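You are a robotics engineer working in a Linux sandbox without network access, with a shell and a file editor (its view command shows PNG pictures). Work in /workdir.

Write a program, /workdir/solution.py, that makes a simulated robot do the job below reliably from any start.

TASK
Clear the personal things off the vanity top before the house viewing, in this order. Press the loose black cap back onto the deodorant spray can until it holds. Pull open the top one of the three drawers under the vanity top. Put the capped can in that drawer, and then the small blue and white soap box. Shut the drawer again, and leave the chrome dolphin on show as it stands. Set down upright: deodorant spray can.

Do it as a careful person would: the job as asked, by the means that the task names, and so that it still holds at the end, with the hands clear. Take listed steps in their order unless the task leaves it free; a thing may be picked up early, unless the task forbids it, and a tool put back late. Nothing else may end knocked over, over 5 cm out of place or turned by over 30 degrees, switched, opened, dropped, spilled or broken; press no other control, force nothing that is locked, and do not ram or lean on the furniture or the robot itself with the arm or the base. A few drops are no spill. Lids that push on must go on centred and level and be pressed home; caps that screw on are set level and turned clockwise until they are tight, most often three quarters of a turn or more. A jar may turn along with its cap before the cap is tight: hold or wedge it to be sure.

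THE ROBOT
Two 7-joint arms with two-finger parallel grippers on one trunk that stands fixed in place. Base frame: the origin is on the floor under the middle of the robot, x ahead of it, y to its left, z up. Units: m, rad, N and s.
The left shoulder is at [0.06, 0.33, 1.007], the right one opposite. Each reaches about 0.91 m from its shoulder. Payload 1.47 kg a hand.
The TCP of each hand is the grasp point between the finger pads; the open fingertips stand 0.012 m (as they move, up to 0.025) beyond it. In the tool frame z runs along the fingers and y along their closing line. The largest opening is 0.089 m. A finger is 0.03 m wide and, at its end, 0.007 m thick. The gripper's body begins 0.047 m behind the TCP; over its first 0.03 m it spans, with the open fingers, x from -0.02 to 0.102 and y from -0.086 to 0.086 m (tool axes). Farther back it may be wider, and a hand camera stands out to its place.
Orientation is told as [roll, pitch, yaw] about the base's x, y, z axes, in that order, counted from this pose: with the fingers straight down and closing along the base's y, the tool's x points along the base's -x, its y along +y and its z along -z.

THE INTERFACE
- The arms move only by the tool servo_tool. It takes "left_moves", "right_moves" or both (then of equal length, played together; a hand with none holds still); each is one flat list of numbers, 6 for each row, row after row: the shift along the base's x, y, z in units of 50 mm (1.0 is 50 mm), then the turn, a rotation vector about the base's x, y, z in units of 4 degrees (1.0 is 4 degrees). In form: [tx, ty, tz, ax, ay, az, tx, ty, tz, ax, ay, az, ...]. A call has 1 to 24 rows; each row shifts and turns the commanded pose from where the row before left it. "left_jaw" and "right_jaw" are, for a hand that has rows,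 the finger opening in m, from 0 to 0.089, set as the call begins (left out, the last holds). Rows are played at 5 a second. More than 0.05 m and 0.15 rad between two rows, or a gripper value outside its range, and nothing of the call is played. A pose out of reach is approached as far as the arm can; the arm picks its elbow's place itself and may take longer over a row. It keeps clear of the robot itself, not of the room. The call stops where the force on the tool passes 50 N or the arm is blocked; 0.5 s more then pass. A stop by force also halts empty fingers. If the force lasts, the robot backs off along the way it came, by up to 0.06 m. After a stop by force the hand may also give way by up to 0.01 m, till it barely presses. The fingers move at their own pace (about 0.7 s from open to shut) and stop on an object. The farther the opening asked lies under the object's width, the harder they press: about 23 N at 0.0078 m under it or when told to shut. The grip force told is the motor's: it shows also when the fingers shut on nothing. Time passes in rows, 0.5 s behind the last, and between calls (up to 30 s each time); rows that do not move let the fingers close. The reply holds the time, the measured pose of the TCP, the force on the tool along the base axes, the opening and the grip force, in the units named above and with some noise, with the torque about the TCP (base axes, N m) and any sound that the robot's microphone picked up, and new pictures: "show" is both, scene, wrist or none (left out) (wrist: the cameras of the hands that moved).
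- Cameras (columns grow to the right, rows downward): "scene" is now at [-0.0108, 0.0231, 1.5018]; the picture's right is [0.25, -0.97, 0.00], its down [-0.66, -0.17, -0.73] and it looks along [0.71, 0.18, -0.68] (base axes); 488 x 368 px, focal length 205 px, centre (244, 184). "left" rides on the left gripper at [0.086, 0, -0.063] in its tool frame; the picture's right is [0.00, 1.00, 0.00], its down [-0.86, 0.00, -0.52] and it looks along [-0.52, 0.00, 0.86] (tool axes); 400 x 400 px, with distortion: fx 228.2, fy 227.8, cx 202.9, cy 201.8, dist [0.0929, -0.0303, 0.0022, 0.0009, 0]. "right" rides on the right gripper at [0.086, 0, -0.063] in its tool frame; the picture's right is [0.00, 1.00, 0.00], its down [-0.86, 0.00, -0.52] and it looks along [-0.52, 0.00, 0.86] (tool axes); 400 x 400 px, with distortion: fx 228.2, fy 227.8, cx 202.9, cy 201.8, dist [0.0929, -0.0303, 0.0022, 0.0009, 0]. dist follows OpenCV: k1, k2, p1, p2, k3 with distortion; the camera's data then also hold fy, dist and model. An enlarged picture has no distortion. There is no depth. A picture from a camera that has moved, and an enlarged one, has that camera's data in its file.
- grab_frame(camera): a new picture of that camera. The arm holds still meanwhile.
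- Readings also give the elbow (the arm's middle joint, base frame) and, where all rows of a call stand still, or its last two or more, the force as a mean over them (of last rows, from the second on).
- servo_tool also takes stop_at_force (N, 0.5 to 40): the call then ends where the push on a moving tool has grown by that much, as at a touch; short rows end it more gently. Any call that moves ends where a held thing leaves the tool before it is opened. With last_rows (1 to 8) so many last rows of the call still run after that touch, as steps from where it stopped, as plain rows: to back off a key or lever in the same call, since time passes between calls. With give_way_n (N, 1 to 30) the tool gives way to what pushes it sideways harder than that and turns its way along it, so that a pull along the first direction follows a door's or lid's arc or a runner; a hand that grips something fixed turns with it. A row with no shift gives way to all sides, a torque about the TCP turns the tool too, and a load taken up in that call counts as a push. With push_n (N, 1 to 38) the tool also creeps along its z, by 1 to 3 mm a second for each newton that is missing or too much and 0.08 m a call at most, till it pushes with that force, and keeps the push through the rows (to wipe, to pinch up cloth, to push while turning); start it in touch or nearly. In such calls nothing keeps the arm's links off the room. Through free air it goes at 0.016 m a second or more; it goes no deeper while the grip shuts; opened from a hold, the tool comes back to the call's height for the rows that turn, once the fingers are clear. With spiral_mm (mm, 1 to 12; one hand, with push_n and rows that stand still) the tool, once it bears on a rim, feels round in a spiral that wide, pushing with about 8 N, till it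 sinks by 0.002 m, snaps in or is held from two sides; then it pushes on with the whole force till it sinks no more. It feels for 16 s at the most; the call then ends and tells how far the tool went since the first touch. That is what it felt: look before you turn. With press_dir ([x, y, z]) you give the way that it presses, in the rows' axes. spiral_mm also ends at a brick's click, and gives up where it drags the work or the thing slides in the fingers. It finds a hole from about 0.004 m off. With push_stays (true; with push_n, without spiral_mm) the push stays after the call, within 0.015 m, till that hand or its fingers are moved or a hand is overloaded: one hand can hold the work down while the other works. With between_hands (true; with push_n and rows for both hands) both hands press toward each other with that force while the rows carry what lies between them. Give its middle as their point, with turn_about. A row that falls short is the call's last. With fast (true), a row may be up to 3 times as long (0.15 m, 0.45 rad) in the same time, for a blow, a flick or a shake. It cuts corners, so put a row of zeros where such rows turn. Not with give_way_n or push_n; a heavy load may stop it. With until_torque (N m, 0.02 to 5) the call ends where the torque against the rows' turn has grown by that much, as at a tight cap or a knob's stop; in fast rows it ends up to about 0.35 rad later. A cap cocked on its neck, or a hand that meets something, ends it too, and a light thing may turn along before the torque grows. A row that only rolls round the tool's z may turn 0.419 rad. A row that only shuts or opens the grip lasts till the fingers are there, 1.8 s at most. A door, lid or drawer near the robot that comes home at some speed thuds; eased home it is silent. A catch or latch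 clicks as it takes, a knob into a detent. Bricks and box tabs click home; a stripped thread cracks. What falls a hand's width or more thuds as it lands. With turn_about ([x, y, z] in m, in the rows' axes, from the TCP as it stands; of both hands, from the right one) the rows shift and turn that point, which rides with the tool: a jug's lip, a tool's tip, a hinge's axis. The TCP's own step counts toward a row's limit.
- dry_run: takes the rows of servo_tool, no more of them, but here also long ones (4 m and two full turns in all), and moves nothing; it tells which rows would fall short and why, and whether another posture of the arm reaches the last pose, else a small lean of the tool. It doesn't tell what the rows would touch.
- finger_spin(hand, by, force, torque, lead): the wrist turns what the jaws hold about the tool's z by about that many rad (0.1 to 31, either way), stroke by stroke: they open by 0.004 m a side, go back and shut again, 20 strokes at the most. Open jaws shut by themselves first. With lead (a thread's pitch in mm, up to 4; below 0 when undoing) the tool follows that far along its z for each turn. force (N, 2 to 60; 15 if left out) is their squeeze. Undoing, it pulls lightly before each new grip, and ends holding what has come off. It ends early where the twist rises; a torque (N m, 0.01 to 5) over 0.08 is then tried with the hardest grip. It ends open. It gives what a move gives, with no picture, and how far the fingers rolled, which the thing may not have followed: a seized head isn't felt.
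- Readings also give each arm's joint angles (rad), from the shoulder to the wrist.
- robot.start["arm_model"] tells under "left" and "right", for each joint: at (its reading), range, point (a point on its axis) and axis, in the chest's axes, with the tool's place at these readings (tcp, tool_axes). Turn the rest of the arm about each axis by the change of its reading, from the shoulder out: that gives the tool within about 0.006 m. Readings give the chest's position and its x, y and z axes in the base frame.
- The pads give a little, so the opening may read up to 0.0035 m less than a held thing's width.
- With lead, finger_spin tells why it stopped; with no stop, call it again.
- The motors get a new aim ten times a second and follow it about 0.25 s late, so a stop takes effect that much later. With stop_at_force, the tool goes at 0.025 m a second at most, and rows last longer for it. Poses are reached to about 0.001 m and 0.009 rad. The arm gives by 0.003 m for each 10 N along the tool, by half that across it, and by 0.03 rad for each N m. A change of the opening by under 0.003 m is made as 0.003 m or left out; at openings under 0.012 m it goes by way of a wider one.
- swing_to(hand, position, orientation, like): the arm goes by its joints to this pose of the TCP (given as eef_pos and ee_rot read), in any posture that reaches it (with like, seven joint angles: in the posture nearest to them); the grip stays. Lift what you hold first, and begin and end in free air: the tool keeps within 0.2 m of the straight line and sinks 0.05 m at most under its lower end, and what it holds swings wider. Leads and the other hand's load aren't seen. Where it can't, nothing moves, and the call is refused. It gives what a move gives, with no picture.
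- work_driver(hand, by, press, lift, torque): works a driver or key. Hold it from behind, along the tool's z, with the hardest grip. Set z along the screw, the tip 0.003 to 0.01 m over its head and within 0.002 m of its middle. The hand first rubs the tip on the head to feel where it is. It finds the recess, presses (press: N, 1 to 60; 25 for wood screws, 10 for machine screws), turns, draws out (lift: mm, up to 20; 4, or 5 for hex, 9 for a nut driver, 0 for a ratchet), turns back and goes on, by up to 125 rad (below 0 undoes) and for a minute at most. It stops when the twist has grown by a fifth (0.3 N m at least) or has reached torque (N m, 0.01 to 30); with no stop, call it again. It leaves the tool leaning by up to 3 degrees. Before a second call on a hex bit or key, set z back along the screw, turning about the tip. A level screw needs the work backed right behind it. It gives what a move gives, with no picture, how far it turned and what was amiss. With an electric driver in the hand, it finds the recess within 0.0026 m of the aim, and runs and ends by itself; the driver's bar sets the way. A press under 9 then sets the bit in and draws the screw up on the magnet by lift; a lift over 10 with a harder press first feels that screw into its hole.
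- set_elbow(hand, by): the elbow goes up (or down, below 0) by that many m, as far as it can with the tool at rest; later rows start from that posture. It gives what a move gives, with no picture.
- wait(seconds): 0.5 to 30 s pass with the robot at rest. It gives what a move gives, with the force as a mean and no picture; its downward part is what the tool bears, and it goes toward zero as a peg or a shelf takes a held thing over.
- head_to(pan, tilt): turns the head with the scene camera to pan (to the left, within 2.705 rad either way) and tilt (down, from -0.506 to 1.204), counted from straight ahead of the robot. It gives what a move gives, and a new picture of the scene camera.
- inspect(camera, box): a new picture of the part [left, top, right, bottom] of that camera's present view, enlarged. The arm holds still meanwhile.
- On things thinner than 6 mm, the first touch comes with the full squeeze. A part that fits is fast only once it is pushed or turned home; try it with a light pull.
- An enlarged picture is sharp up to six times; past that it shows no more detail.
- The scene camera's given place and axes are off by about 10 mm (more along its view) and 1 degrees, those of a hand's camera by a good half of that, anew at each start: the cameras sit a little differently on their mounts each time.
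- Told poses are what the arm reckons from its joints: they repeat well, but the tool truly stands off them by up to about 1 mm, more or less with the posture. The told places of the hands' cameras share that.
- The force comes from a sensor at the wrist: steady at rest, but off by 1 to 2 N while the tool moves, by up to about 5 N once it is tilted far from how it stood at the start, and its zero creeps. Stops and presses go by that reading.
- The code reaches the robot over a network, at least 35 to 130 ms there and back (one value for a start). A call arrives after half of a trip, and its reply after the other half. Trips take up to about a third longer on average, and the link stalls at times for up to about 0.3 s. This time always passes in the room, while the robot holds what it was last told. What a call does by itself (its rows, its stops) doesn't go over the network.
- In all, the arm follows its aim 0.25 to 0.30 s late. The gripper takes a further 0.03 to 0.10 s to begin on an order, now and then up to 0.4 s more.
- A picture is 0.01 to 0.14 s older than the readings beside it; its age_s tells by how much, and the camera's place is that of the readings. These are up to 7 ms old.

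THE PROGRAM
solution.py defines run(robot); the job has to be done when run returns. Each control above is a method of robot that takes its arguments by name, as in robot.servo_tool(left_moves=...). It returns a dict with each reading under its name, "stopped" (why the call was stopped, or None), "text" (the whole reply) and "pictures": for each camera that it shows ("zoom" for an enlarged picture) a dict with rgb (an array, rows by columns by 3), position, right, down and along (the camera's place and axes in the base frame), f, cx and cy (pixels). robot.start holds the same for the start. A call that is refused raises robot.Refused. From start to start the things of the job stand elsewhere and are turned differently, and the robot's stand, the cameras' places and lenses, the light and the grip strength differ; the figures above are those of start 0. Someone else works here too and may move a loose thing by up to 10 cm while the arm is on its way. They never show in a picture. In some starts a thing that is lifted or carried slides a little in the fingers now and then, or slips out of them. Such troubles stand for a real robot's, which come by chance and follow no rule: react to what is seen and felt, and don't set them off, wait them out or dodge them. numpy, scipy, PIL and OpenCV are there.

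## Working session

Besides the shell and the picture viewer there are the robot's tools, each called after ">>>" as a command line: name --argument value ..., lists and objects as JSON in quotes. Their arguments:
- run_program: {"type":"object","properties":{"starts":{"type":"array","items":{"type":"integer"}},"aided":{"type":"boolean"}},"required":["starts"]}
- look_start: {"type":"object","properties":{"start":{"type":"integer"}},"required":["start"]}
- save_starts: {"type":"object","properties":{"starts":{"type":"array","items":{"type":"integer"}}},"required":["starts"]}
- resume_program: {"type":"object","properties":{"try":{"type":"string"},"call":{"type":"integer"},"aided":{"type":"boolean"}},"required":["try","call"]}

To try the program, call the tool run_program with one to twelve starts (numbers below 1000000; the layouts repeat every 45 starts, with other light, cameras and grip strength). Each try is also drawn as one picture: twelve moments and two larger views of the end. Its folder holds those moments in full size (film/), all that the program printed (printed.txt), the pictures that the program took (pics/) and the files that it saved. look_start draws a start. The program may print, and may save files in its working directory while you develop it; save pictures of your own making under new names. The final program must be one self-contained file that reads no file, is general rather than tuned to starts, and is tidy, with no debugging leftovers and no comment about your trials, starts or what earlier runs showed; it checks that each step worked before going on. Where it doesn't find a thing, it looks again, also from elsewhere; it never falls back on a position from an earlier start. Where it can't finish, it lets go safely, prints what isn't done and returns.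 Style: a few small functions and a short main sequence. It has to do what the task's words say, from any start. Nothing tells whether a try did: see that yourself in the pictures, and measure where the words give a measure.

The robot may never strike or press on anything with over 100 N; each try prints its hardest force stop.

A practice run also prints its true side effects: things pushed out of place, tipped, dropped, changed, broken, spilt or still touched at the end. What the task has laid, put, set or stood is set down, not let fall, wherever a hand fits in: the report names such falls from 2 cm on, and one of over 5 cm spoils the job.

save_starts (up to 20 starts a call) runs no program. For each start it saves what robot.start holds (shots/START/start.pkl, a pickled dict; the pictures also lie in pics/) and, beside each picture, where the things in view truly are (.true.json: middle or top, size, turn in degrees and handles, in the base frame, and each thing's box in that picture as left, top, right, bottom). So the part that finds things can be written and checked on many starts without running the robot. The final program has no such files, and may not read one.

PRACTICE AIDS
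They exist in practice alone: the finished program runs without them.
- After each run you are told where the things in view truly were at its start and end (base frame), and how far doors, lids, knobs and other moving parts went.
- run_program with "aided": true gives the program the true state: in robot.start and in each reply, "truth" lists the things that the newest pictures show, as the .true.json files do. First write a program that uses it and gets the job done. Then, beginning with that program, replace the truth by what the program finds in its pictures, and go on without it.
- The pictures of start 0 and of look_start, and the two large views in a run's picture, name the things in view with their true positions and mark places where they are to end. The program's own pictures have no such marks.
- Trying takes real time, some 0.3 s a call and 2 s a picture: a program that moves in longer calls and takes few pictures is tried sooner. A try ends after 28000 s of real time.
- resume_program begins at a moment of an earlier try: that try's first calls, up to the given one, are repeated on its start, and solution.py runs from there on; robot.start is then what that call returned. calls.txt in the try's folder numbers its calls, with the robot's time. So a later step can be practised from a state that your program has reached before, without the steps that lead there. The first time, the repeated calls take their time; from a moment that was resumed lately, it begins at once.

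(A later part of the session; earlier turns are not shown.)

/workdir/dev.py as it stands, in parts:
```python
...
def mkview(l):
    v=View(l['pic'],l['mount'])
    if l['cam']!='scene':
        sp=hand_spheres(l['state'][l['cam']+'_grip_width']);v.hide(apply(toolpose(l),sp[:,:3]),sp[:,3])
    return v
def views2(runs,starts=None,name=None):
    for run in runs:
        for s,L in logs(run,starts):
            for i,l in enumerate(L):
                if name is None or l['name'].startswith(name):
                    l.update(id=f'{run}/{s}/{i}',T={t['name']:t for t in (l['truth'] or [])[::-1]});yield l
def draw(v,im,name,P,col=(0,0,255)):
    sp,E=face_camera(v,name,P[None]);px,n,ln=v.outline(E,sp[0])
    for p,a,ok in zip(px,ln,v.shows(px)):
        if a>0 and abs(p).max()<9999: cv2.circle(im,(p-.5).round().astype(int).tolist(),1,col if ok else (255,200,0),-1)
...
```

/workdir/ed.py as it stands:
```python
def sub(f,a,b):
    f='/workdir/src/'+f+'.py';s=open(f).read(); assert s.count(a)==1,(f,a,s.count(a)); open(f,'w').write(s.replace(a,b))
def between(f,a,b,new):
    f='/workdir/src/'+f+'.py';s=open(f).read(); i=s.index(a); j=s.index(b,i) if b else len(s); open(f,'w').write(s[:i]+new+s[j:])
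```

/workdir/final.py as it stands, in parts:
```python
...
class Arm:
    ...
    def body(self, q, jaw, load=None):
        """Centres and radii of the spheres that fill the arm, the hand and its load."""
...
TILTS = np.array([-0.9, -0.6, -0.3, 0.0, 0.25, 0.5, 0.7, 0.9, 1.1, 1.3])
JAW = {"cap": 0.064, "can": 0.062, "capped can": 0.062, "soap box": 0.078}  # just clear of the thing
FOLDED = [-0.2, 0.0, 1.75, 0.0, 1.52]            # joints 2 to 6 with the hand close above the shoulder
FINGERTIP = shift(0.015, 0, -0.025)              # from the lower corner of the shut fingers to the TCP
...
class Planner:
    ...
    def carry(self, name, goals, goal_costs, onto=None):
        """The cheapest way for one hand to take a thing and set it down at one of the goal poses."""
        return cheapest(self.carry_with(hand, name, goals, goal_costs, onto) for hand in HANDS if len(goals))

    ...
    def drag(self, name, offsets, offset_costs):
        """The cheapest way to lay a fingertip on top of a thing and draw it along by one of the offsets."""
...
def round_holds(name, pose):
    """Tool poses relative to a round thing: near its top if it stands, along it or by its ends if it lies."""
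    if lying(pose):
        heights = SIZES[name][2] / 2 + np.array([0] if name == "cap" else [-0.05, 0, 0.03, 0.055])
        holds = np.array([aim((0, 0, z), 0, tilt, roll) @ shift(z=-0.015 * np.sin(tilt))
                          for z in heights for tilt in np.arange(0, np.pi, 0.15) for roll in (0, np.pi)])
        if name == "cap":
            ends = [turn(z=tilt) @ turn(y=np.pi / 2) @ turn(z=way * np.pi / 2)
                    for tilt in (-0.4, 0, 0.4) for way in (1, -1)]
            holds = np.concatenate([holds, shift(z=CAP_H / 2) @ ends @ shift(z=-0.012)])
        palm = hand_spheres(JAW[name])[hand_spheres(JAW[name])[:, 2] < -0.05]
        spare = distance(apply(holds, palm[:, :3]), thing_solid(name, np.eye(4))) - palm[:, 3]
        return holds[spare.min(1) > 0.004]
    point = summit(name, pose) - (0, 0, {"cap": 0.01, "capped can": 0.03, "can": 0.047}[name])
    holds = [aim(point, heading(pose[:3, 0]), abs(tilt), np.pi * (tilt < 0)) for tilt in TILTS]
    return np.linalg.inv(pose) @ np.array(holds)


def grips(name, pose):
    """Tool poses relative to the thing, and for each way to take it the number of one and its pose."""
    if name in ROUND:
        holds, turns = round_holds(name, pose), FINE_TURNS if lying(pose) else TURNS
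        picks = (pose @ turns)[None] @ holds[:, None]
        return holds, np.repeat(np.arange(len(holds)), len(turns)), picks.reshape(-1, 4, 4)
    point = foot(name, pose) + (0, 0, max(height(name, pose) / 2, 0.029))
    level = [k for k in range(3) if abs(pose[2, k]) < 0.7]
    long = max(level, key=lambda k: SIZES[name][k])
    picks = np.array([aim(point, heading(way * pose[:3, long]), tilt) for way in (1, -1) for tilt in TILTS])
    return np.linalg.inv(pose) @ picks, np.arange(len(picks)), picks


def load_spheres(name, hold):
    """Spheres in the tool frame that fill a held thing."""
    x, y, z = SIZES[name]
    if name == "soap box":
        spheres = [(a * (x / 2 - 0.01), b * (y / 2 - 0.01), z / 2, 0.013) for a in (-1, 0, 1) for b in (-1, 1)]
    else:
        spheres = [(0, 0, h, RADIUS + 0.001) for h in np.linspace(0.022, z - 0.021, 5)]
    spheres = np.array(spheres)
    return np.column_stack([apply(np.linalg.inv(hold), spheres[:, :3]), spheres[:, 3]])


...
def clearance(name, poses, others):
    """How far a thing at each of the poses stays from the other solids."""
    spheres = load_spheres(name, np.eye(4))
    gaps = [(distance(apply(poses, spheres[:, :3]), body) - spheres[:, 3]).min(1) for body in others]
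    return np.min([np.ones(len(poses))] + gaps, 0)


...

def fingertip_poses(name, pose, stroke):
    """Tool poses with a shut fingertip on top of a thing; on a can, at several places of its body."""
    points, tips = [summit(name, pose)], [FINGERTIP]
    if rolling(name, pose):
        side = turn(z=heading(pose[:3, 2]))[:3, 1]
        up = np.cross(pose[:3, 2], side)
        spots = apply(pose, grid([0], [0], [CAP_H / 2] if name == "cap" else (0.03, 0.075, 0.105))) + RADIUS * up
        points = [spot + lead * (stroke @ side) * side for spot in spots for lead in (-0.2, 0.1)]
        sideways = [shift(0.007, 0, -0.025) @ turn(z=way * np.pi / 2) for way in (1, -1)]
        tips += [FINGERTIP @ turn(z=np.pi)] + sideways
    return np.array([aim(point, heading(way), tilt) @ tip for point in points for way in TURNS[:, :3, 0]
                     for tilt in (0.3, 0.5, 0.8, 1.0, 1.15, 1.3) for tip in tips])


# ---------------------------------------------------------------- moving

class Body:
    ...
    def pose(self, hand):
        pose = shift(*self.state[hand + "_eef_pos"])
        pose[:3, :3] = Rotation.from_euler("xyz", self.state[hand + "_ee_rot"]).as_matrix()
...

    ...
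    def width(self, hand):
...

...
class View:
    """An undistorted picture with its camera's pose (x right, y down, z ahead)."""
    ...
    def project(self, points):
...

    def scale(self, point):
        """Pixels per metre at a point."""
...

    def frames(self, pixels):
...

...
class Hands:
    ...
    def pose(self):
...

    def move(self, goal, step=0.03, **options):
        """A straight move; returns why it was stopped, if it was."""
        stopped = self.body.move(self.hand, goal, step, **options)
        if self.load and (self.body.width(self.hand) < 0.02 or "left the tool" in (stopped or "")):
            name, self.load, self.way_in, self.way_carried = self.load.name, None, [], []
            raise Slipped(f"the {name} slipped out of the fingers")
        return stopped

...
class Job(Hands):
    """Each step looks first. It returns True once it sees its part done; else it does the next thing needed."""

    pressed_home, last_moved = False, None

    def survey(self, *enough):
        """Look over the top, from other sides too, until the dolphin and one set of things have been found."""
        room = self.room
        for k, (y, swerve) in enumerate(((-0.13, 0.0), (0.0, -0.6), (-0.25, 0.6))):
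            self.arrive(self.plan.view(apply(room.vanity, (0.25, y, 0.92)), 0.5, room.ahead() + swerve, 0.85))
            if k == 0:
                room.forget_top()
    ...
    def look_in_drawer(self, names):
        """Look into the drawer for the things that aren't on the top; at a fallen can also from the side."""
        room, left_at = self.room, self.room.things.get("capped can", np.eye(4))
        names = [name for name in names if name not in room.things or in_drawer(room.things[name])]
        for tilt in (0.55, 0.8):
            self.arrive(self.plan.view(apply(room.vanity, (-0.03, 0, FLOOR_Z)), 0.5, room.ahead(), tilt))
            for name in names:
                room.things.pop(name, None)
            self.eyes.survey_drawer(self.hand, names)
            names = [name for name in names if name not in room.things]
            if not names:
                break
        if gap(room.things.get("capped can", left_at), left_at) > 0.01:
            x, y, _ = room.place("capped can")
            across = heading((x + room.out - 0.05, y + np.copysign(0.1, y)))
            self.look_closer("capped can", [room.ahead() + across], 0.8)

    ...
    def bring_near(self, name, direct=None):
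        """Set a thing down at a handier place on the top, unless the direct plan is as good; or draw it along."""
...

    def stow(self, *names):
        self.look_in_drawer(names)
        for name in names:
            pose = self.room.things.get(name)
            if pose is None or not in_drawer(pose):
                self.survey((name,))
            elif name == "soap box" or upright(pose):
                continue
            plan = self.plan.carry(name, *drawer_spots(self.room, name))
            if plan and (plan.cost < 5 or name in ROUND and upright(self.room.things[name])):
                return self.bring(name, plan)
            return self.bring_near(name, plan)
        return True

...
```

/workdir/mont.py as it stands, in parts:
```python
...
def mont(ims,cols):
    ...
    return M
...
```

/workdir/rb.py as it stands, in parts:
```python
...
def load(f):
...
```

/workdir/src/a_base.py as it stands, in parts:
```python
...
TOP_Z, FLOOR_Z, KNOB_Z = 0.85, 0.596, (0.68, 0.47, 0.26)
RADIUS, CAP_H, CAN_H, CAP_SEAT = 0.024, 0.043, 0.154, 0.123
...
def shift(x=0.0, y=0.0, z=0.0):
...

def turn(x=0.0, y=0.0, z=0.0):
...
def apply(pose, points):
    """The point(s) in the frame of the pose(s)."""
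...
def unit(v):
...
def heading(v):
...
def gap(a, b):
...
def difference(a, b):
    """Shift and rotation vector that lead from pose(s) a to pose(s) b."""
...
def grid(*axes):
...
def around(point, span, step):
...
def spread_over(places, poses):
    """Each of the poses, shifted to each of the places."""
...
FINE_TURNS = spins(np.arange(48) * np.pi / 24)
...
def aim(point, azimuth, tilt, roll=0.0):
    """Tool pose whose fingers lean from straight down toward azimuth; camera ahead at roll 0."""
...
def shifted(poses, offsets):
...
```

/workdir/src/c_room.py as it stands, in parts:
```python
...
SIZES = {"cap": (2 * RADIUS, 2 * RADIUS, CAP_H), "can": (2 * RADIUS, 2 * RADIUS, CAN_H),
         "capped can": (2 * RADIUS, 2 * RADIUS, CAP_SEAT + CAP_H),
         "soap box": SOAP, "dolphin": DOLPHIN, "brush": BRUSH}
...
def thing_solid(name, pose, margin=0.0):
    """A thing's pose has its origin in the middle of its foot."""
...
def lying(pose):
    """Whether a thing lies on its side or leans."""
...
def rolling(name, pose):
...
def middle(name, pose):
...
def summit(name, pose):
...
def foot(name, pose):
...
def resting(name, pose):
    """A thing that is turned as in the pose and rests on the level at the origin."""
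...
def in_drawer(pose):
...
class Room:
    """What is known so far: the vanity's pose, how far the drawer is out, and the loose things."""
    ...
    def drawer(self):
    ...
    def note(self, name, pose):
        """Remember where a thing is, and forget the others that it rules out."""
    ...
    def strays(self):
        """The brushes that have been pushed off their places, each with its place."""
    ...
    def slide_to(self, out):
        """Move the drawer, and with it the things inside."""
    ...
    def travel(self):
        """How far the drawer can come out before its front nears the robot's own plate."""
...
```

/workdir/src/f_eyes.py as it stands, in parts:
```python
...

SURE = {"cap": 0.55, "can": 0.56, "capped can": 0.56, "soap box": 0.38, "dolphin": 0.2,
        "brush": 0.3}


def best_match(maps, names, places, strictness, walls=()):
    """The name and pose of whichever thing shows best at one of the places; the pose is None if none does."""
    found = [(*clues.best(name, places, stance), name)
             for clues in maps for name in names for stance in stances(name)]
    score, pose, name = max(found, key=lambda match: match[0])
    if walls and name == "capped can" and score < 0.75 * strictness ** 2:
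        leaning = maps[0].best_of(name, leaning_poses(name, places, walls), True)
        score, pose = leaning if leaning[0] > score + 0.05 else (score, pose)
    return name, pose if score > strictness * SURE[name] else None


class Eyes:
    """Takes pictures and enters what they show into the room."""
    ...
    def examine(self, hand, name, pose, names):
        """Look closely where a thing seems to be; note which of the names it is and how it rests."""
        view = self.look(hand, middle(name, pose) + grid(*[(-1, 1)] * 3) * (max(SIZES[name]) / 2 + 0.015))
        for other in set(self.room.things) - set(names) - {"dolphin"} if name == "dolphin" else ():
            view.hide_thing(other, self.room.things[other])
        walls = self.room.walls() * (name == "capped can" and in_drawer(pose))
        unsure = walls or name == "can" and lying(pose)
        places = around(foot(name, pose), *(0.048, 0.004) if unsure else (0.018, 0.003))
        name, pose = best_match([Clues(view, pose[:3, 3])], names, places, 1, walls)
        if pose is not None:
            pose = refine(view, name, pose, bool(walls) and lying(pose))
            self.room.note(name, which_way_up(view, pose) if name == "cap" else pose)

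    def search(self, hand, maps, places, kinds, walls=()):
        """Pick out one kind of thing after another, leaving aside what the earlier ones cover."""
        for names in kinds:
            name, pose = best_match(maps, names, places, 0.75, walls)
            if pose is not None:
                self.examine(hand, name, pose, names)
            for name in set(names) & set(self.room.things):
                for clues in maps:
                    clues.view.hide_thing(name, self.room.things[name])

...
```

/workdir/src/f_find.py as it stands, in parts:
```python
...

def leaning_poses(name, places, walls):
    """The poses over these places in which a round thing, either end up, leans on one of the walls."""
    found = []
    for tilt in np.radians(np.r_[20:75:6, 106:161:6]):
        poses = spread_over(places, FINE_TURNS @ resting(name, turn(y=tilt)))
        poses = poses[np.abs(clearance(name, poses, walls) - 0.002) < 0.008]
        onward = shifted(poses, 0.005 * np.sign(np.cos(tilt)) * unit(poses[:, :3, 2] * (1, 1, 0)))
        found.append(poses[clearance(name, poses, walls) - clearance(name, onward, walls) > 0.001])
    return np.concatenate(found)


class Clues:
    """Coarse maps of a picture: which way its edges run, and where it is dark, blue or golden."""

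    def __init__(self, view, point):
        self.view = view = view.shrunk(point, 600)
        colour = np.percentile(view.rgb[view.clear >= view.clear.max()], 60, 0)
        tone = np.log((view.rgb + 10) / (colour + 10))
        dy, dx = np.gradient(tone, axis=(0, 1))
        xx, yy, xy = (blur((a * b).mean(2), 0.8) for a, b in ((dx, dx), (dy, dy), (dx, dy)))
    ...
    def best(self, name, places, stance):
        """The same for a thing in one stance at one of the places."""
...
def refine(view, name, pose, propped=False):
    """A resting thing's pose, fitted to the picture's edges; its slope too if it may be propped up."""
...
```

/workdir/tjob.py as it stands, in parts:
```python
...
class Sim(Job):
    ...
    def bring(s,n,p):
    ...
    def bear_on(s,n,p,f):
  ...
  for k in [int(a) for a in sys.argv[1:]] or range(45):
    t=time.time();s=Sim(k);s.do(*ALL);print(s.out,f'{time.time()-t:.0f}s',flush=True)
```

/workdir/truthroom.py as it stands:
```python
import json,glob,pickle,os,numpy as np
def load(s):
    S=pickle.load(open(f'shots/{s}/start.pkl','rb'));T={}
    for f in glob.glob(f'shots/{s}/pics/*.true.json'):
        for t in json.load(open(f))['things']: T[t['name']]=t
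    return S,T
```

```bash
cd /workdir; python - <<'E'
from ed import *
sub('f_eyes','''SURE = {"cap": 0.55, "can": 0.56, "capped can": 0.56, "soap box": 0.38, "dolphin": 0.2,
        "brush": 0.3}''','''SURE = {"cap": 0.55, "can": 0.56, "capped can": 0.56,    # least score of a match
        "soap box": 0.38, "dolphin": 0.2, "brush": 0.3}''')
sub('d_plan','''JAW = {"cap": 0.064, "can": 0.062, "capped can": 0.062, "soap box": 0.078}  # just clear of the thing''',
 '''JAW = {"cap": 0.064, "can": 0.062, "capped can": 0.062, "soap box": 0.078, "brush": 0.03}  # just clear of it''')
sub('d_plan','[-0.05, 0, 0.03, 0.055]','[-0.05, -0.025, 0, 0.025]')
sub('d_plan','''    picks = np.array([aim(point, heading(way * pose[:3, long]), tilt) for way in (1, -1) for tilt in TILTS])
''','''    picks = np.array([aim(point - back * pose[:3, 0], heading(way * pose[:3, long]), tilt) for way in (1, -1)
                      for tilt in TILTS for back in ((0.01, 0.035, 0.06) if name == "brush" else [0])])
''')
sub('d_plan','''    else:
        spheres = [(0, 0, h''','''    elif name == "brush":
        spheres = [(along, 0, z / 2, 0.007) for along in np.linspace(-0.08, 0.08, 9)]
    else:
        spheres = [(0, 0, h''')
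sub('g_job','''        if self.load and (self.body.width(self.hand) < 0.02 or "left the tool" in (stopped or "")):
''','''        empty = self.load and self.body.width(self.hand) < 0.4 * min(SIZES[self.load.name])
        if self.load and (empty or "left the tool" in (stopped or "")):
''')
sub('g_job','''    def stow(self, *names):
        self.look_in_drawer(names)
''','''    def put_brush_back(self, pose, home):
        """Lay a brush back that a falling thing has pushed aside, or take out the can if that is in the way."""
        room = self.room
        self.brush_tries -= 1
        room.clutter = [thing_solid("brush", other, 0.003) for other in room.brushes if other is not pose]
        room.things["brush"] = room.drawer() @ pose
        goals = spread_over(around(home[:3, 3], 0.015, 0.015), shift(*-home[:3, 3]) @ home[None])
        plan = self.plan.carry("brush", room.drawer() @ goals, np.array([50 * gap(home, goal) for goal in goals]))
        if plan is None and in_drawer(room.things.get("capped can", shift(z=TOP_Z))):
            return self.bring_near("capped can")
        self.bring("brush", plan)

    def stow(self, *names):
        self.look_in_drawer(names)
        if self.room.strays() and self.brush_tries and not lying(self.room.things.get("capped can", np.eye(4))):
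            return self.put_brush_back(*self.room.strays()[0])
''')
sub('g_job','pressed_home, last_moved = False, None','pressed_home, last_moved, brush_tries = False, None, 5')
sub('g_job','''        names = [name for name in names if name not in room.things or in_drawer(room.things[name])]
''','''        names = [name for name in names if name not in room.things or in_drawer(room.things[name])]
        room.things.pop("brush", None)
''')
E
cat > tbrush.py <<'E'
from tjob import *
def bp(x,y,a): return shift(x,y,FLOOR_Z)@turn(z=np.radians(a))
H=[bp(.205,-.042,-2),bp(.294,-.126,-6)]
CASES=[(0,(.296,-.059,21)),(0,(.19,-.088,12)),(0,(.191,.069,34)),(0,(.198,-.061,-30)),(1,(.3,-.078,-13)),(0,(.24,-.03,-22)),(0,(.282,-.078,20)),(0,(.16,-.13,5)),(0,(.2,-.09,-4)),(0,(.2,0,80))]
for k in map(int,sys.argv[1:]):
  for i,c in CASES:
    s=Sim(k);room=s.room;del room.things['cap'],room.things['can'];room.slide_to(room.travel());t=time.time()
    room.homes=H;room.brushes=list(H);room.brushes[i]=bp(*c)
    if not room.strays(): print(k,c,'in place');continue
    try: s.put_brush_back(*room.strays()[0])
    except Failed as e: pass
    print(c,s.out,f'{time.time()-t:.0f}s',flush=True)
E
export OMP_NUM_THREADS=1 OPENBLAS_NUM_THREADS=1; (python tbrush.py 0 13 38 > o1.txt &  python tbrush.py 32 44 5 > o2.txt; wait); cat o1.txt o2.txt
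```

```text
(0.296, -0.059, 21)  0 | take NONE 0s
(0.19, -0.088, 12)  0 | brush r c1.9 t-0.0 L-0.20 -0.0 IN[0.19,-0.042,0.596] 1s
(0.191, 0.069, 34)  0 | brush l c1.2 t-0.0 L-0.20 -0.0 IN[0.205,-0.042,0.596] 1s
(0.198, -0.061, -30)  0 | brush l c1.1 t-0.0 L-0.20 -0.0 IN[0.205,-0.042,0.596] 1s
(0.3, -0.078, -13)  0 | take NONE 0s
(0.24, -0.03, -22)  0 | brush r c2.4 t-0.3 L-0.20 -0.3 IN[0.22,-0.042,0.596] 1s
(0.282, -0.078, 20)  0 | take NONE 0s
(0.16, -0.13, 5)  0 | take NONE 0s
(0.2, -0.09, -4)  0 | brush l c2.5 t-0.0 L-0.20 -0.0 IN[0.205,-0.042,0.596] 1s
(0.2, 0, 80)  0 | brush r c1.6 t-0.0 L-0.20 -0.0 IN[0.205,-0.042,0.596] 1s
(0.296, -0.059, 21) 13 | take NONE 0s
(0.19, -0.088, 12) 13 | brush r c1.9 t-0.0 L-0.20 -0.0 IN[0.19,-0.042,0.596] 1s
(0.191, 0.069, 34) 13 | brush r c1.1 t-0.0 L-0.20 -0.0 IN[0.205,-0.042,0.596] 1s
(0.198, -0.061, -30) 13 | brush r c1.1 t-0.0 L-0.20 -0.0 IN[0.205,-0.042,0.596] 1s
(0.3, -0.078, -13) 13 | take NONE 0s
(0.24, -0.03, -22) 13 | brush l c2.6 t-0.0 L-0.20 -0.0 IN[0.22,-0.042,0.596] 1s
(0.282, -0.078, 20) 13 | brush l c5.8 t-0.6 L-0.20 -0.6 IN[0.22,-0.042,0.596] 0s
(0.16, -0.13, 5) 13 | take NONE 0s
(0.2, -0.09, -4) 13 | brush l c2.6 t-0.0 L-0.20 -0.0 IN[0.205,-0.042,0.596] 1s
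(0.2, 0, 80) 13 | brush r c1.6 t-0.0 L-0.20 -0.0 IN[0.205,-0.042,0.596] 1s
(0.296, -0.059, 21) 38 | take NONE 0s
(0.19, -0.088, 12) 38 | brush r c1.9 t-0.0 L-0.20 -0.0 IN[0.19,-0.042,0.596] 1s
(0.191, 0.069, 34) 38 | brush r c1.2 t-0.0 L-0.20 -0.0 IN[0.205,-0.042,0.596] 1s
(0.198, -0.061, -30) 38 | brush r c1.1 t-0.0 L-0.20 -0.0 IN[0.205,-0.042,0.596] 1s
(0.3, -0.078, -13) 38 | take NONE 0s
(0.24, -0.03, -22) 38 | brush r c2.4 t-0.3 L-0.20 -0.3 IN[0.22,-0.042,0.596] 1s
(0.282, -0.078, 20) 38 | take NONE 0s
(0.16, -0.13, 5) 38 | take NONE 0s
(0.2, -0.09, -4) 38 | brush r c2.5 t-0.0 L-0.20 -0.0 IN[0.205,-0.042,0.596] 1s
(0.2, 0, 80) 38 | brush l c2.5 t+0.2 L-0.20 +0.2 IN[0.205,-0.042,0.596] 1s
(0.296, -0.059, 21) 32 | take NONE 0s
(0.19, -0.088, 12) 32 | brush r c1.9 t-0.0 L-0.20 -0.0 IN[0.19,-0.042,0.596] 1s
(0.191, 0.069, 34) 32 | brush l c1.2 t-0.0 L-0.20 -0.0 IN[0.205,-0.042,0.596] 1s
(0.198, -0.061, -30) 32 | brush l c1.1 t-0.0 L-0.20 -0.0 IN[0.205,-0.042,0.596] 1s
(0.3, -0.078, -13) 32 | take NONE 0s
(0.24, -0.03, -22) 32 | brush r c2.4 t-0.3 L-0.20 -0.3 IN[0.205,-0.042,0.596] 1s
(0.282, -0.078, 20) 32 | brush l c6.0 t-0.6 L-0.20 -0.6 IN[0.22,-0.042,0.596] 0s
(0.16, -0.13, 5) 32 | take NONE 0s
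(0.2, -0.09, -4) 32 | brush l c2.5 t-0.0 L-0.20 -0.0 IN[0.205,-0.042,0.596] 1s
(0.2, 0, 80) 32 | brush l c2.4 t+0.2 L-0.20 +0.2 IN[0.205,-0.042,0.596] 1s
(0.296, -0.059, 21) 44 | take NONE 0s
(0.19, -0.088, 12) 44 | take NONE 0s
(0.191, 0.069, 34) 44 | brush r c3.6 t-0.0 L-0.20 -0.0 IN[0.19,-0.042,0.596] 0s
(0.198, -0.061, -30) 44 | brush r c3.7 t-0.0 L-0.20 -0.0 IN[0.205,-0.042,0.596] 0s
(0.3, -0.078, -13) 44 | take NONE 0s
(0.24, -0.03, -22) 44 | take NONE 0s
(0.282, -0.078, 20) 44 | take NONE 0s
(0.16, -0.13, 5) 44 | take NONE 0s
(0.2, -0.09, -4) 44 | take NONE 0s
(0.2, 0, 80) 44 | take NONE 0s
(0.296, -0.059, 21)  5 | take NONE 0s
(0.19, -0.088, 12)  5 | brush r c1.9 t-0.0 L-0.20 -0.0 IN[0.19,-0.042,0.596] 1s
(0.191, 0.069, 34)  5 | brush r c1.2 t-0.0 L-0.20 -0.0 IN[0.205,-0.042,0.596] 1s
(0.198, -0.061, -30)  5 | brush r c1.1 t-0.0 L-0.20 -0.0 IN[0.205,-0.042,0.596] 1s
(0.3, -0.078, -13)  5 | take NONE 0s
(0.24, -0.03, -22)  5 | brush r c2.4 t-0.3 L-0.20 -0.3 IN[0.205,-0.042,0.596] 1s
(0.282, -0.078, 20)  5 | brush l c6.2 t-0.6 L-0.20 -0.6 IN[0.22,-0.042,0.596] 0s
(0.16, -0.13, 5)  5 | take NONE 0s
(0.2, -0.09, -4)  5 | brush r c2.5 t-0.0 L-0.20 -0.0 IN[0.205,-0.042,0.596] 1s
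(0.2, 0, 80)  5 | brush l c2.4 t+0.5 L-0.20 +0.5 IN[0.205,-0.042,0.596] 1s
```

```bash
cd /workdir; python - <<'E'
from ed import *
between('d_plan','def fingertip_poses','    return np.array([aim(point, heading(way), tilt) @ tip','''def fingertip_poses(name, pose, stroke):
    """Tool poses with a shut fingertip on top of a thing; on a long one, at several places of its body."""
    points = [summit(name, pose)]
    tips = [FINGERTIP, FINGERTIP @ turn(z=np.pi)] + [shift(0.007, 0, -0.025) @ turn(z=way * np.pi / 2)
                                                     for way in (1, -1)]
    if name == "brush":
        points = apply(pose, grid((-0.065, -0.04, -0.015), [0], [0.014]))
    elif rolling(name, pose):
        side = turn(z=heading(pose[:3, 2]))[:3, 1]
        up = np.cross(pose[:3, 2], side)
        spots = apply(pose, grid([0], [0], [CAP_H / 2] if name == "cap" else (0.03, 0.075, 0.105))) + RADIUS * up
        points = [spot + lead * (stroke @ side) * side for spot in spots for lead in (-0.2, 0.1)]
    else:
        tips = tips[:1]
''')
between('g_job','    def put_brush_back','    def stow','''    def put_brush_back(self, pose, home):
        """Carry or draw a brush back that a falling thing has pushed aside; the can may have to make way."""
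        room = self.room
        self.brush_tries -= 1
        room.clutter = [thing_solid("brush", other, 0.003) for other in room.brushes if other is not pose]
        room.things["brush"], home = room.drawer() @ pose, room.drawer() @ home
        offsets = around(np.zeros(3), 0.015, 0.015)
        costs = 50 * np.linalg.norm(offsets, axis=1)
        if plan := self.plan.carry("brush", spread_over(offsets, home[None]), costs):
            return self.bring("brush", plan)
        plan = self.plan.drag("brush", offsets + difference(room.things["brush"], home)[0], costs)
        if plan is None and in_drawer(room.things.get("capped can", shift(z=TOP_Z))):
            return self.bring_near("capped can")
        self.bear_on("brush", plan, 4)

''')
E
export OMP_NUM_THREADS=1 OPENBLAS_NUM_THREADS=1; (python tbrush.py 0 13 38 > o1.txt &  python tbrush.py 32 44 5 > o2.txt; wait); cat o1.txt o2.txt | grep -v IN
```

```text
(0.296, -0.059, 21)  0 | drag r c1.2 t+0.0[0.296,-0.059,0.596]>[0.205,-0.042,0.596] 2s
(0.3, -0.078, -13)  0 | drag r c1.0 t-0.5[0.3,-0.078,0.596]>[0.294,-0.126,0.596] 1s
(0.282, -0.078, 20)  0 | drag r c1.3 t+0.0[0.282,-0.078,0.596]>[0.205,-0.042,0.596] 1s
(0.16, -0.13, 5)  0 | drag NONE 1s
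(0.296, -0.059, 21) 13 | drag r c1.4 t+0.0[0.296,-0.059,0.596]>[0.205,-0.042,0.596] 1s
(0.3, -0.078, -13) 13 | drag l c1.0 t-0.5[0.3,-0.078,0.596]>[0.294,-0.126,0.596] 1s
(0.16, -0.13, 5) 13 | drag NONE 1s
(0.296, -0.059, 21) 38 | drag r c1.2 t+0.0[0.296,-0.059,0.596]>[0.205,-0.042,0.596] 2s
(0.3, -0.078, -13) 38 | drag r c1.0 t-0.5[0.3,-0.078,0.596]>[0.294,-0.126,0.596] 1s
(0.282, -0.078, 20) 38 | drag r c1.3 t+0.0[0.282,-0.078,0.596]>[0.205,-0.042,0.596] 1s
(0.16, -0.13, 5) 38 | drag NONE 1s
(0.296, -0.059, 21) 32 | drag r c1.2 t+0.0[0.296,-0.059,0.596]>[0.205,-0.042,0.596] 2s
(0.3, -0.078, -13) 32 | drag r c1.0 t-0.5[0.3,-0.078,0.596]>[0.294,-0.126,0.596] 1s
(0.16, -0.13, 5) 32 | drag NONE 1s
(0.296, -0.059, 21) 44 | drag NONE 0s
(0.19, -0.088, 12) 44 | drag r c0.4 t+0.8[0.19,-0.088,0.596]>[0.205,-0.042,0.596] 2s
(0.3, -0.078, -13) 44 | drag NONE 0s
(0.24, -0.03, -22) 44 | drag r c0.5 t+0.3[0.24,-0.03,0.596]>[0.205,-0.042,0.596] 2s
(0.282, -0.078, 20) 44 | drag NONE 0s
(0.16, -0.13, 5) 44 | drag NONE 1s
(0.2, -0.09, -4) 44 | drag r c0.5 t+0.8[0.2,-0.09,0.596]>[0.205,-0.042,0.596] 2s
(0.2, 0, 80) 44 | drag r c1.0 t-0.0[0.2,0.0,0.596]>[0.205,-0.042,0.596] 2s
(0.296, -0.059, 21)  5 | drag r c1.2 t+0.0[0.296,-0.059,0.596]>[0.205,-0.042,0.596] 2s
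(0.3, -0.078, -13)  5 | drag r c1.0 t-0.5[0.3,-0.078,0.596]>[0.294,-0.126,0.596] 1s
(0.16, -0.13, 5)  5 | drag NONE 1s
```

```bash
cd /workdir; cat > ev14.py <<'E'
from rb import *
fs=sorted(glob.glob('runs/040_start310/pics/*zoom.png'),key=lambda f:int(os.path.basename(f).split('_')[0]))
n='capped can';ims=[]
for i,c in [(36,None),(55,None)]+[(i,(0.804,0.008,.894)) for i in range(63,100)]:
    p=load(fs[i][:-4]);v=View(p)
    if c is None:
        d=v.pose[:3,:3]@[(200-v.centre[0])/v.f,(200-v.centre[1])/v.f,1];c=v.pose[:3,3]+d*(.874-v.pose[2,3])/d[2]
    c=np.array(c)
    if not v.frames(v.project(c)) or v.scale(c)<700: continue
    cl=Clues(v,c);places=around(np.r_[c[:2],TOP_Z],.048,.004);o='';im=p['rgb'][...,::-1].copy();best=[]
    for tilt in(90,83,76,69,104):
        s,P=cl.best(n,places,FINE_TURNS@resting(n,turn(y=np.radians(tilt))));best.append((s,tilt,P));o+=f' | {tilt}: {s:.2f} {((middle(n,P)-c)*1e3).round()}'
    print(i,os.path.basename(fs[i])[:3],round(v.scale(c)),o,flush=True)
    draw(v,im,n,best[0][2],(0,255,255));draw(v,im,n,max(best,key=lambda b:b[0])[2]);cv2.putText(im,str(i),(5,15),0,.5,(0,0,255));ims.append(im)
cv2.imwrite('v/a.png',mont(ims[:15],5))
E
python ev14.py
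```

```text
36 200 1492  | 90: 0.71 [-16.  18.   0.] | 83: 0.61 [-22.  20.  10.] | 76: 0.59 [-31.  23.  19.] | 69: 0.55 [-38.  25.  28.] | 104: 0.60 [-22.  23.  19.]
55 300 1333  | 90: 0.79 [-17. -41.   0.] | 83: 0.64 [-23. -47.  10.] | 76: 0.52 [-29. -51.  19.] | 69: 0.27 [39. 37. 28.] | 104: 0.59 [-28. -49.  19.]
64 346 789  | 90: 0.50 [ 13.   3. -20.] | 83: 0.64 [  9.   4. -10.] | 76: 0.69 [ 0. -2. -1.] | 69: 0.66 [-7. -6.  8.] | 104: 0.39 [ 2. -1. -1.]
65 347 1505  | 90: 0.52 [ 12.   2. -20.] | 83: 0.65 [  9.   4. -10.] | 76: 0.73 [ 1. -2. -1.] | 69: 0.71 [-6. -6.  8.] | 104: 0.43 [ 3. -1. -1.]
66 348 2586  | 90: 0.47 [ 20.  14. -20.] | 83: 0.55 [  8.   4. -10.] | 76: 0.62 [ 1. -2. -1.] | 69: 0.62 [-6. -6.  8.] | 104: 0.47 [15. 17. -1.]
68 358 713  | 90: 0.65 [ 23.  -6. -20.] | 83: 0.71 [ 18.   0. -10.] | 76: 0.70 [14.  4. -1.] | 69: 0.57 [11. 10.  8.] | 104: 0.45 [11.  2. -1.]
70 360 1205  | 90: 0.65 [ 23.  -6. -20.] | 83: 0.71 [ 18.   0. -10.] | 76: 0.70 [14.  4. -1.] | 69: 0.59 [11. 11.  8.] | 104: 0.45 [11.  1. -1.]
71 361 1957  | 90: 0.56 [ 25.  -7. -20.] | 83: 0.69 [ 22.  -2. -10.] | 76: 0.69 [12.  5. -1.] | 69: 0.55 [11. 11.  8.] | 104: 0.35 [13.  0. -1.]
73 367 1164  | 90: 0.49 [  7.   4. -20.] | 83: 0.61 [  5.   9. -10.] | 76: 0.67 [ 4. 15. -1.] | 69: 0.48 [-0. 19.  8.] | 104: 0.37 [22. 39. -1.]
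74 370 1649  | 90: 0.45 [ 16.   4. -20.] | 83: 0.46 [ 10.   9. -10.] | 76: 0.62 [ 3. 15. -1.] | 69: 0.34 [-5. 16.  8.] | 104: 0.35 [-1. 17. -1.]
75 372 2553  | 90: 0.30 [ -9.  -5. -20.] | 83: 0.45 [  3. -21. -10.] | 76: 0.57 [ 3. -5. -1.] | 69: 0.26 [16. -9.  8.] | 104: 0.38 [ 0. -3. -1.]
78 391 792  | 90: 0.50 [ 14.   1. -20.] | 83: 0.65 [ 11.   2. -10.] | 76: 0.69 [ 2. -4. -1.] | 69: 0.63 [-5. -7.  8.] | 104: 0.38 [ 5. -3. -1.]
79 392 1591  | 90: 0.53 [ 14.   1. -20.] | 83: 0.64 [ 11.   2. -10.] | 76: 0.72 [ 2. -4. -1.] | 69: 0.69 [-4. -7.  8.] | 104: 0.39 [ 4. -2. -1.]
81 394 2586  | 90: 0.46 [ 23.  12. -20.] | 83: 0.55 [ 11.   2. -10.] | 76: 0.62 [ 2. -3. -1.] | 69: 0.60 [-4. -7.  8.] | 104: 0.46 [18. 16. -1.]
83 404 710  | 90: 0.65 [ 25.  -7. -20.] | 83: 0.71 [ 20.  -1. -10.] | 76: 0.71 [15.  3. -1.] | 69: 0.58 [11.  9.  8.] | 104: 0.45 [12.  0. -1.]
85 406 1206  | 90: 0.65 [ 24.  -7. -20.] | 83: 0.72 [ 20.  -1. -10.] | 76: 0.72 [15.  3. -1.] | 69: 0.59 [12.  9.  8.] | 104: 0.45 [11. -1. -1.]
86 407 1961  | 90: 0.55 [ 25.  -5. -20.] | 83: 0.68 [ 24.  -4. -10.] | 76: 0.71 [14.  3. -1.] | 69: 0.55 [11. 10.  8.] | 104: 0.35 [14. -2. -1.]
88 412 1176  | 90: 0.50 [  9.   3. -20.] | 83: 0.62 [  7.   8. -10.] | 76: 0.68 [ 6. 13. -1.] | 69: 0.47 [ 0. 19.  8.] | 104: 0.43 [24. 36. -1.]
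89 416 1658  | 90: 0.46 [ 18.   1. -20.] | 83: 0.48 [ 13.   6. -10.] | 76: 0.64 [ 6. 12. -1.] | 69: 0.43 [-1. 22.  8.] | 104: 0.34 [ 1. 14. -1.]
90 419 2584  | 90: 0.32 [  2. -45. -20.] | 83: 0.50 [  5. -21. -10.] | 76: 0.61 [ 9. -1. -1.] | 69: 0.30 [ 16. -15.   8.] | 104: 0.50 [-1. -9. -1.]
93 437 791  | 90: 0.50 [ 16.  -3. -20.] | 83: 0.64 [ 13.  -1. -10.] | 76: 0.69 [ 4. -7. -1.] | 69: 0.64 [ -3. -11.   8.] | 104: 0.36 [19. 11. -1.]
94 438 1607  | 90: 0.54 [ 16.  -3. -20.] | 83: 0.66 [ 13.  -1. -10.] | 76: 0.74 [ 4. -7. -1.] | 69: 0.71 [ -3. -11.   8.] | 104: 0.40 [ 6. -5. -1.]
95 439 2581  | 90: 0.47 [ 26.   9. -20.] | 83: 0.56 [ 12.  -2. -10.] | 76: 0.64 [ 4. -7. -1.] | 69: 0.63 [ -3. -10.   8.] | 104: 0.47 [19. 12. -1.]
97 449 712  | 90: 0.64 [ 27. -10. -20.] | 83: 0.71 [ 22.  -5. -10.] | 76: 0.70 [17.  0. -1.] | 69: 0.56 [14.  5.  8.] | 104: 0.43 [14. -3. -1.]
99 451 1204  | 90: 0.64 [ 26. -10. -20.] | 83: 0.72 [ 22.  -5. -10.] | 76: 0.73 [17.  0. -1.] | 69: 0.59 [13.  6.  8.] | 104: 0.45 [12. -5. -1.]
```

View /workdir/v/a.png

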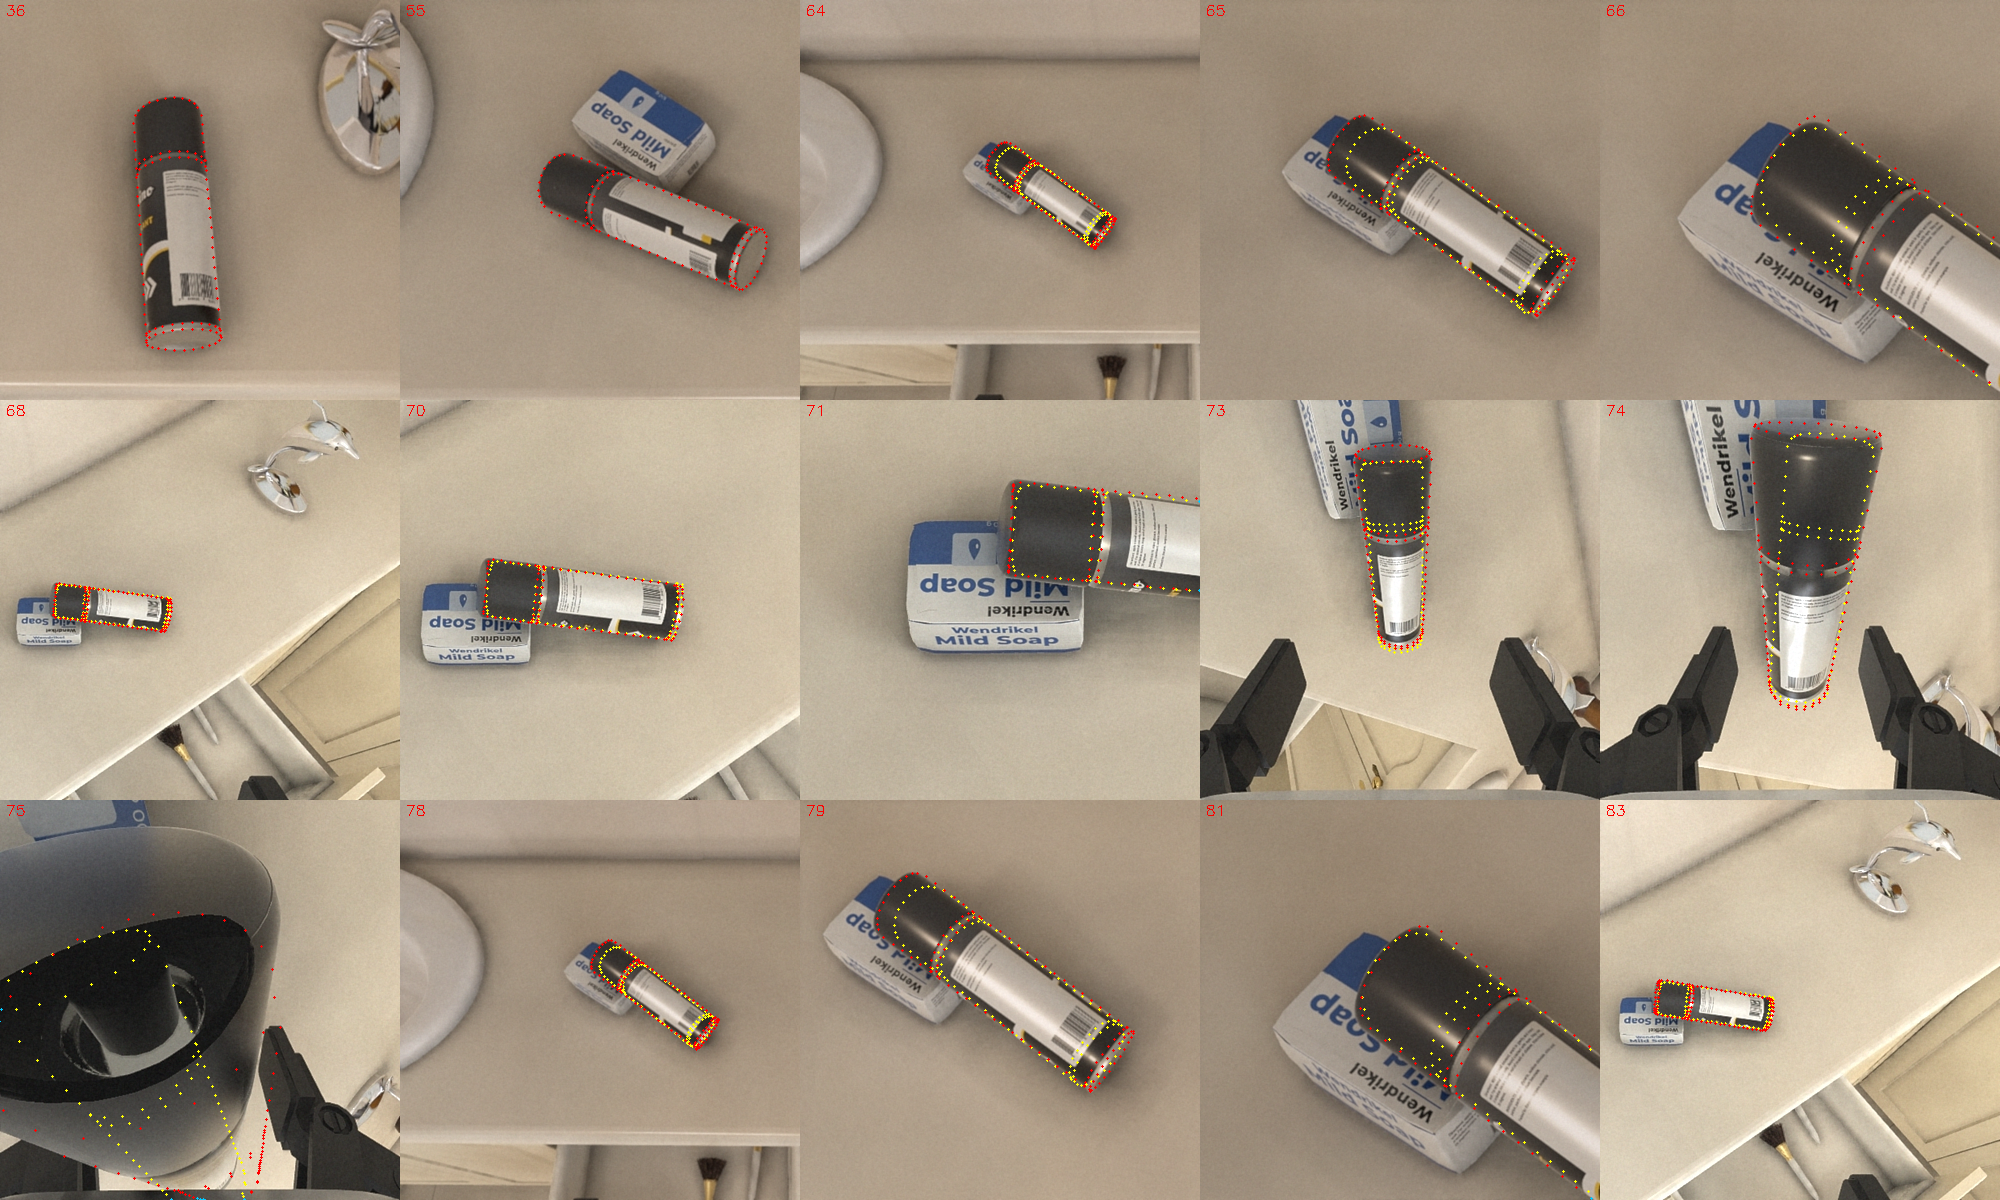

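```bash
cd /workdir; python - <<'E'
from ed import *
between('f_find','def leaning_poses','class Clues','''def leaning_poses(name, places, walls):
    """Poses over these places in which a round thing leans on one of the walls or, with none, on a low thing."""
    found = []
    for tilt in np.radians(np.r_[20:75:6, 106:161:6] if walls else (70, 77, 103, 110)):
        poses = spread_over(places, FINE_TURNS @ resting(name, turn(y=tilt)))
        if walls:
            poses = poses[np.abs(clearance(name, poses, walls) - 0.002) < 0.008]
            onward = shifted(poses, 0.005 * np.sign(np.cos(tilt)) * unit(poses[:, :3, 2] * (1, 1, 0)))
            poses = poses[clearance(name, poses, walls) - clearance(name, onward, walls) > 0.001]
        found.append(poses)
    return np.concatenate(found)


''')
sub('f_eyes','''def best_match(maps, names, places, strictness, walls=()):
    """The name and pose of whichever thing shows best at one of the places; the pose is None if none does."""
''','''def best_match(maps, names, places, strictness, walls=None):
    """The name and pose of whichever thing shows best at one of the places; the pose is None if none does.

    Given a list of walls, even an empty one, the capped can is also tried leaning.
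    """
''')
sub('f_eyes','    if walls and name == "capped can" and','    if walls is not None and name == "capped can" and')
sub('f_eyes','def search(self, hand, maps, places, kinds, walls=()):','def search(self, hand, maps, places, kinds, walls=None):')
between('f_eyes','        walls = self.room.walls() * (name == "capped can"','            self.room.note(name, which','''        unsure = name in ("can", "capped can") and (in_drawer(pose) or lying(pose))
        places = around(foot(name, pose), *(0.048, 0.004) if unsure else (0.018, 0.003))
        walls = self.room.walls() * in_drawer(pose) if unsure else None
        name, pose = best_match([Clues(view, pose[:3, 3])], names, places, 1, walls)
        if pose is not None:
            pose = refine(view, name, pose, lying(pose) and (bool(walls) or abs(pose[2, 2]) > 0.1))
''')
E
sed -n '/def examine/,/def search/p' src/f_eyes.py; cat ev10.py | head -40; cat x4.py | head -30; cat build.sh
```

```text
    def examine(self, hand, name, pose, names):
        """Look closely where a thing seems to be; note which of the names it is and how it rests."""
        view = self.look(hand, middle(name, pose) + grid(*[(-1, 1)] * 3) * (max(SIZES[name]) / 2 + 0.015))
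        for other in set(self.room.things) - set(names) - {"dolphin"} if name == "dolphin" else ():
            view.hide_thing(other, self.room.things[other])
        unsure = name in ("can", "capped can") and (in_drawer(pose) or lying(pose))
        places = around(foot(name, pose), *(0.048, 0.004) if unsure else (0.018, 0.003))
        walls = self.room.walls() * in_drawer(pose) if unsure else None
        name, pose = best_match([Clues(view, pose[:3, 3])], names, places, 1, walls)
        if pose is not None:
            pose = refine(view, name, pose, lying(pose) and (bool(walls) or abs(pose[2, 2]) > 0.1))
            self.room.note(name, which_way_up(view, pose) if name == "cap" else pose)

    def search(self, hand, maps, places, kinds, walls=None):
# bare can model variants: lying and upright
import dev
from dev import *
def data():
    f='/tmp/bare.pkl'
    if os.path.exists(f): return pickle.load(open(f,'rb'))
    D=[]
    for run,st in((38,[5,38,43]),(37,[200]),(37,[201,203,204,205,206,207]),(36,None)):
        for l in views2([run],st):
            c=l['T'].get('deodorant can');i=int(l['id'].split('/')[-1])
            if not c or l['cam']=='scene' or l['vanity'] is None: continue
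            v=mkview(l)
            if not v.frames(v.project(np.array(c['centre']))): continue
            if c['tilt']==90 and l['id'].startswith(('38','37/200')) and not l['name'].startswith(('examine soap','examine cap','examine dol')) or c['tilt']==0 and i<14 and l['name'] in('examine can','survey_top','track can'): D.append(l)
    pickle.dump(D,open(f,'wb'));return D
D=data()
def test(tag):
    R=[]
    for l in D:
        c=l['T']['deodorant can'];v=mkview(l);p=np.array(c['centre'])
        if l['load']: v.hide_thing(l['load'][0],toolpose(l)@np.linalg.inv(l['load'][1]))
        C=Clues(v,p);pl=around(np.r_[p[:2],TOP_Z],.045,.003)
        st=stances('can')[c['tilt']>45]
        s,P=C.best('can',pl,st);e=np.linalg.norm(middle('can',P)-p)*1e3
        s2=C.best('capped can',pl[::2],stances('capped can')[c['tilt']>45])[0]
        s3=C.best('can',around(foot('can',P@shift(z=.117)@turn(y=np.pi)),.003,.003),resting('can',P@turn(y=np.pi))[None])[0] if c['tilt']>45 else 0
        R.append((l['id'],l['name'],c['tilt'],s,e,s2,s3))
    print(tag,'lying',' '.join(f"{r[0][3:]}:{r[3]:.2f}/{r[6]:.2f}"+'!'*int(r[4]>12)+'C'*int(r[5]>r[3]) for r in R if r[2]>45))
    for n in('examine can','survey_top','track can'):
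        U=np.array([r[3:6] for r in R if r[2]<45 and r[1]==n]);print('   up',n,len(U),'score min/med',U[:,0].min().round(2),np.median(U[:,0]).round(2),'err max',U[:,1].max().round(1),'margin to capped',(U[:,0]-U[:,2]).min().round(2))
if __name__=='__main__': test('base')
def _run(robot):
    J=Job(robot);n='cap';room=J.room;rng=np.random.default_rng(int(abs(robot.start['left_eef_pos'][0])*1e4)+SEED)
    J.attempt(J.find_drawers);V=np.linalg.inv(room.vanity);was=[]
    def ready():
        J.survey(('can','cap'))
        if was: p=V@room.things[n];print(' ->',(foot(n,p)[:2]-was.pop()).round(3),'axis z',p[2,2].round(1),end='')
        if upright(room.things[n]): return True
        print(f' [{J.body.state["t"]:.0f}]',end='');J.bring_near(n)
    for trial in range(COUNT):
        J.attempt(ready)
        try:
            plan=J.plan.carry(n,room.vanity@shift(.2,-.2,TOP_Z)@TURNS,np.zeros(24));J.take(n,plan)
            P=shift(z=rng.uniform(.15,.18))@plan.poses['place'];J.go(P);f=P[:3,3]
            J.move(shift(*f)@turn(*rng.normal(0,.1,2))@shift(*-f)@P);J.release(.064);J.rise();was.append(np.array([.2,-.2]));print(f'\ndrop {trial} t {J.body.state["t"]:.0f}',end='')
        except Failed as e: J.back_out();print('\nreal trouble',apply(V,J.pose()[:3,3]).round(2),end='')
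    J.attempt(ready)
#!/bin/sh
# build.sh [dev]: concatenate the parts into solution.py
cd /workdir
python - "$1" <<'P'
import sys
parts='a_base b_arm c_room d_plan e_body f_see f_find f_eyes g_job'.split()
s='\n\n\n'.join(open(f'src/{p}.py').read().strip('\n') for p in parts)+'\n'
open('final.py','w').write(s)
open('solution.py','w').write(s+(open('devtail.py').read() if sys.argv[1] else ''))
P
```

```bash
cd /workdir; cat > ev15.py <<'E'
from dev import *
for l in views2([int(a) for a in sys.argv[1:]],name='examine capped can'):
    c=l['T'].get('deodorant can')
    if not c or c['tilt']<20 or c['centre'][2]<.8 or 'lid' not in l['T']: continue
    room=Room();room.vanity=l['vanity'];room.out=l['out'];e=Eyes.__new__(Eyes);e.room=room;v=mkview(l);e.look=lambda *a:v
    P=shift(*c['centre'][:2],TOP_Z)@resting('capped can',turn(z=1)@turn(y=np.pi/2));t=time.time()
    e.examine('left','capped can',P,('can','capped can'))
    print(l['id'],c['tilt'],[(n,((middle(n,p)-c['centre'])*1e3).round().tolist(),round(np.degrees(np.arccos(p[2,2])))) for n,p in room.things.items()],f'{time.time()-t:.0f}s',flush=True)
E
export OMP_NUM_THREADS=1 OPENBLAS_NUM_THREADS=1; (python ev15.py 25 28 29 30 > o1.txt &  python ev15.py 33 34 35 37 39 > o2.txt; wait); cat o1.txt o2.txt
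```

```text
(no output)
```

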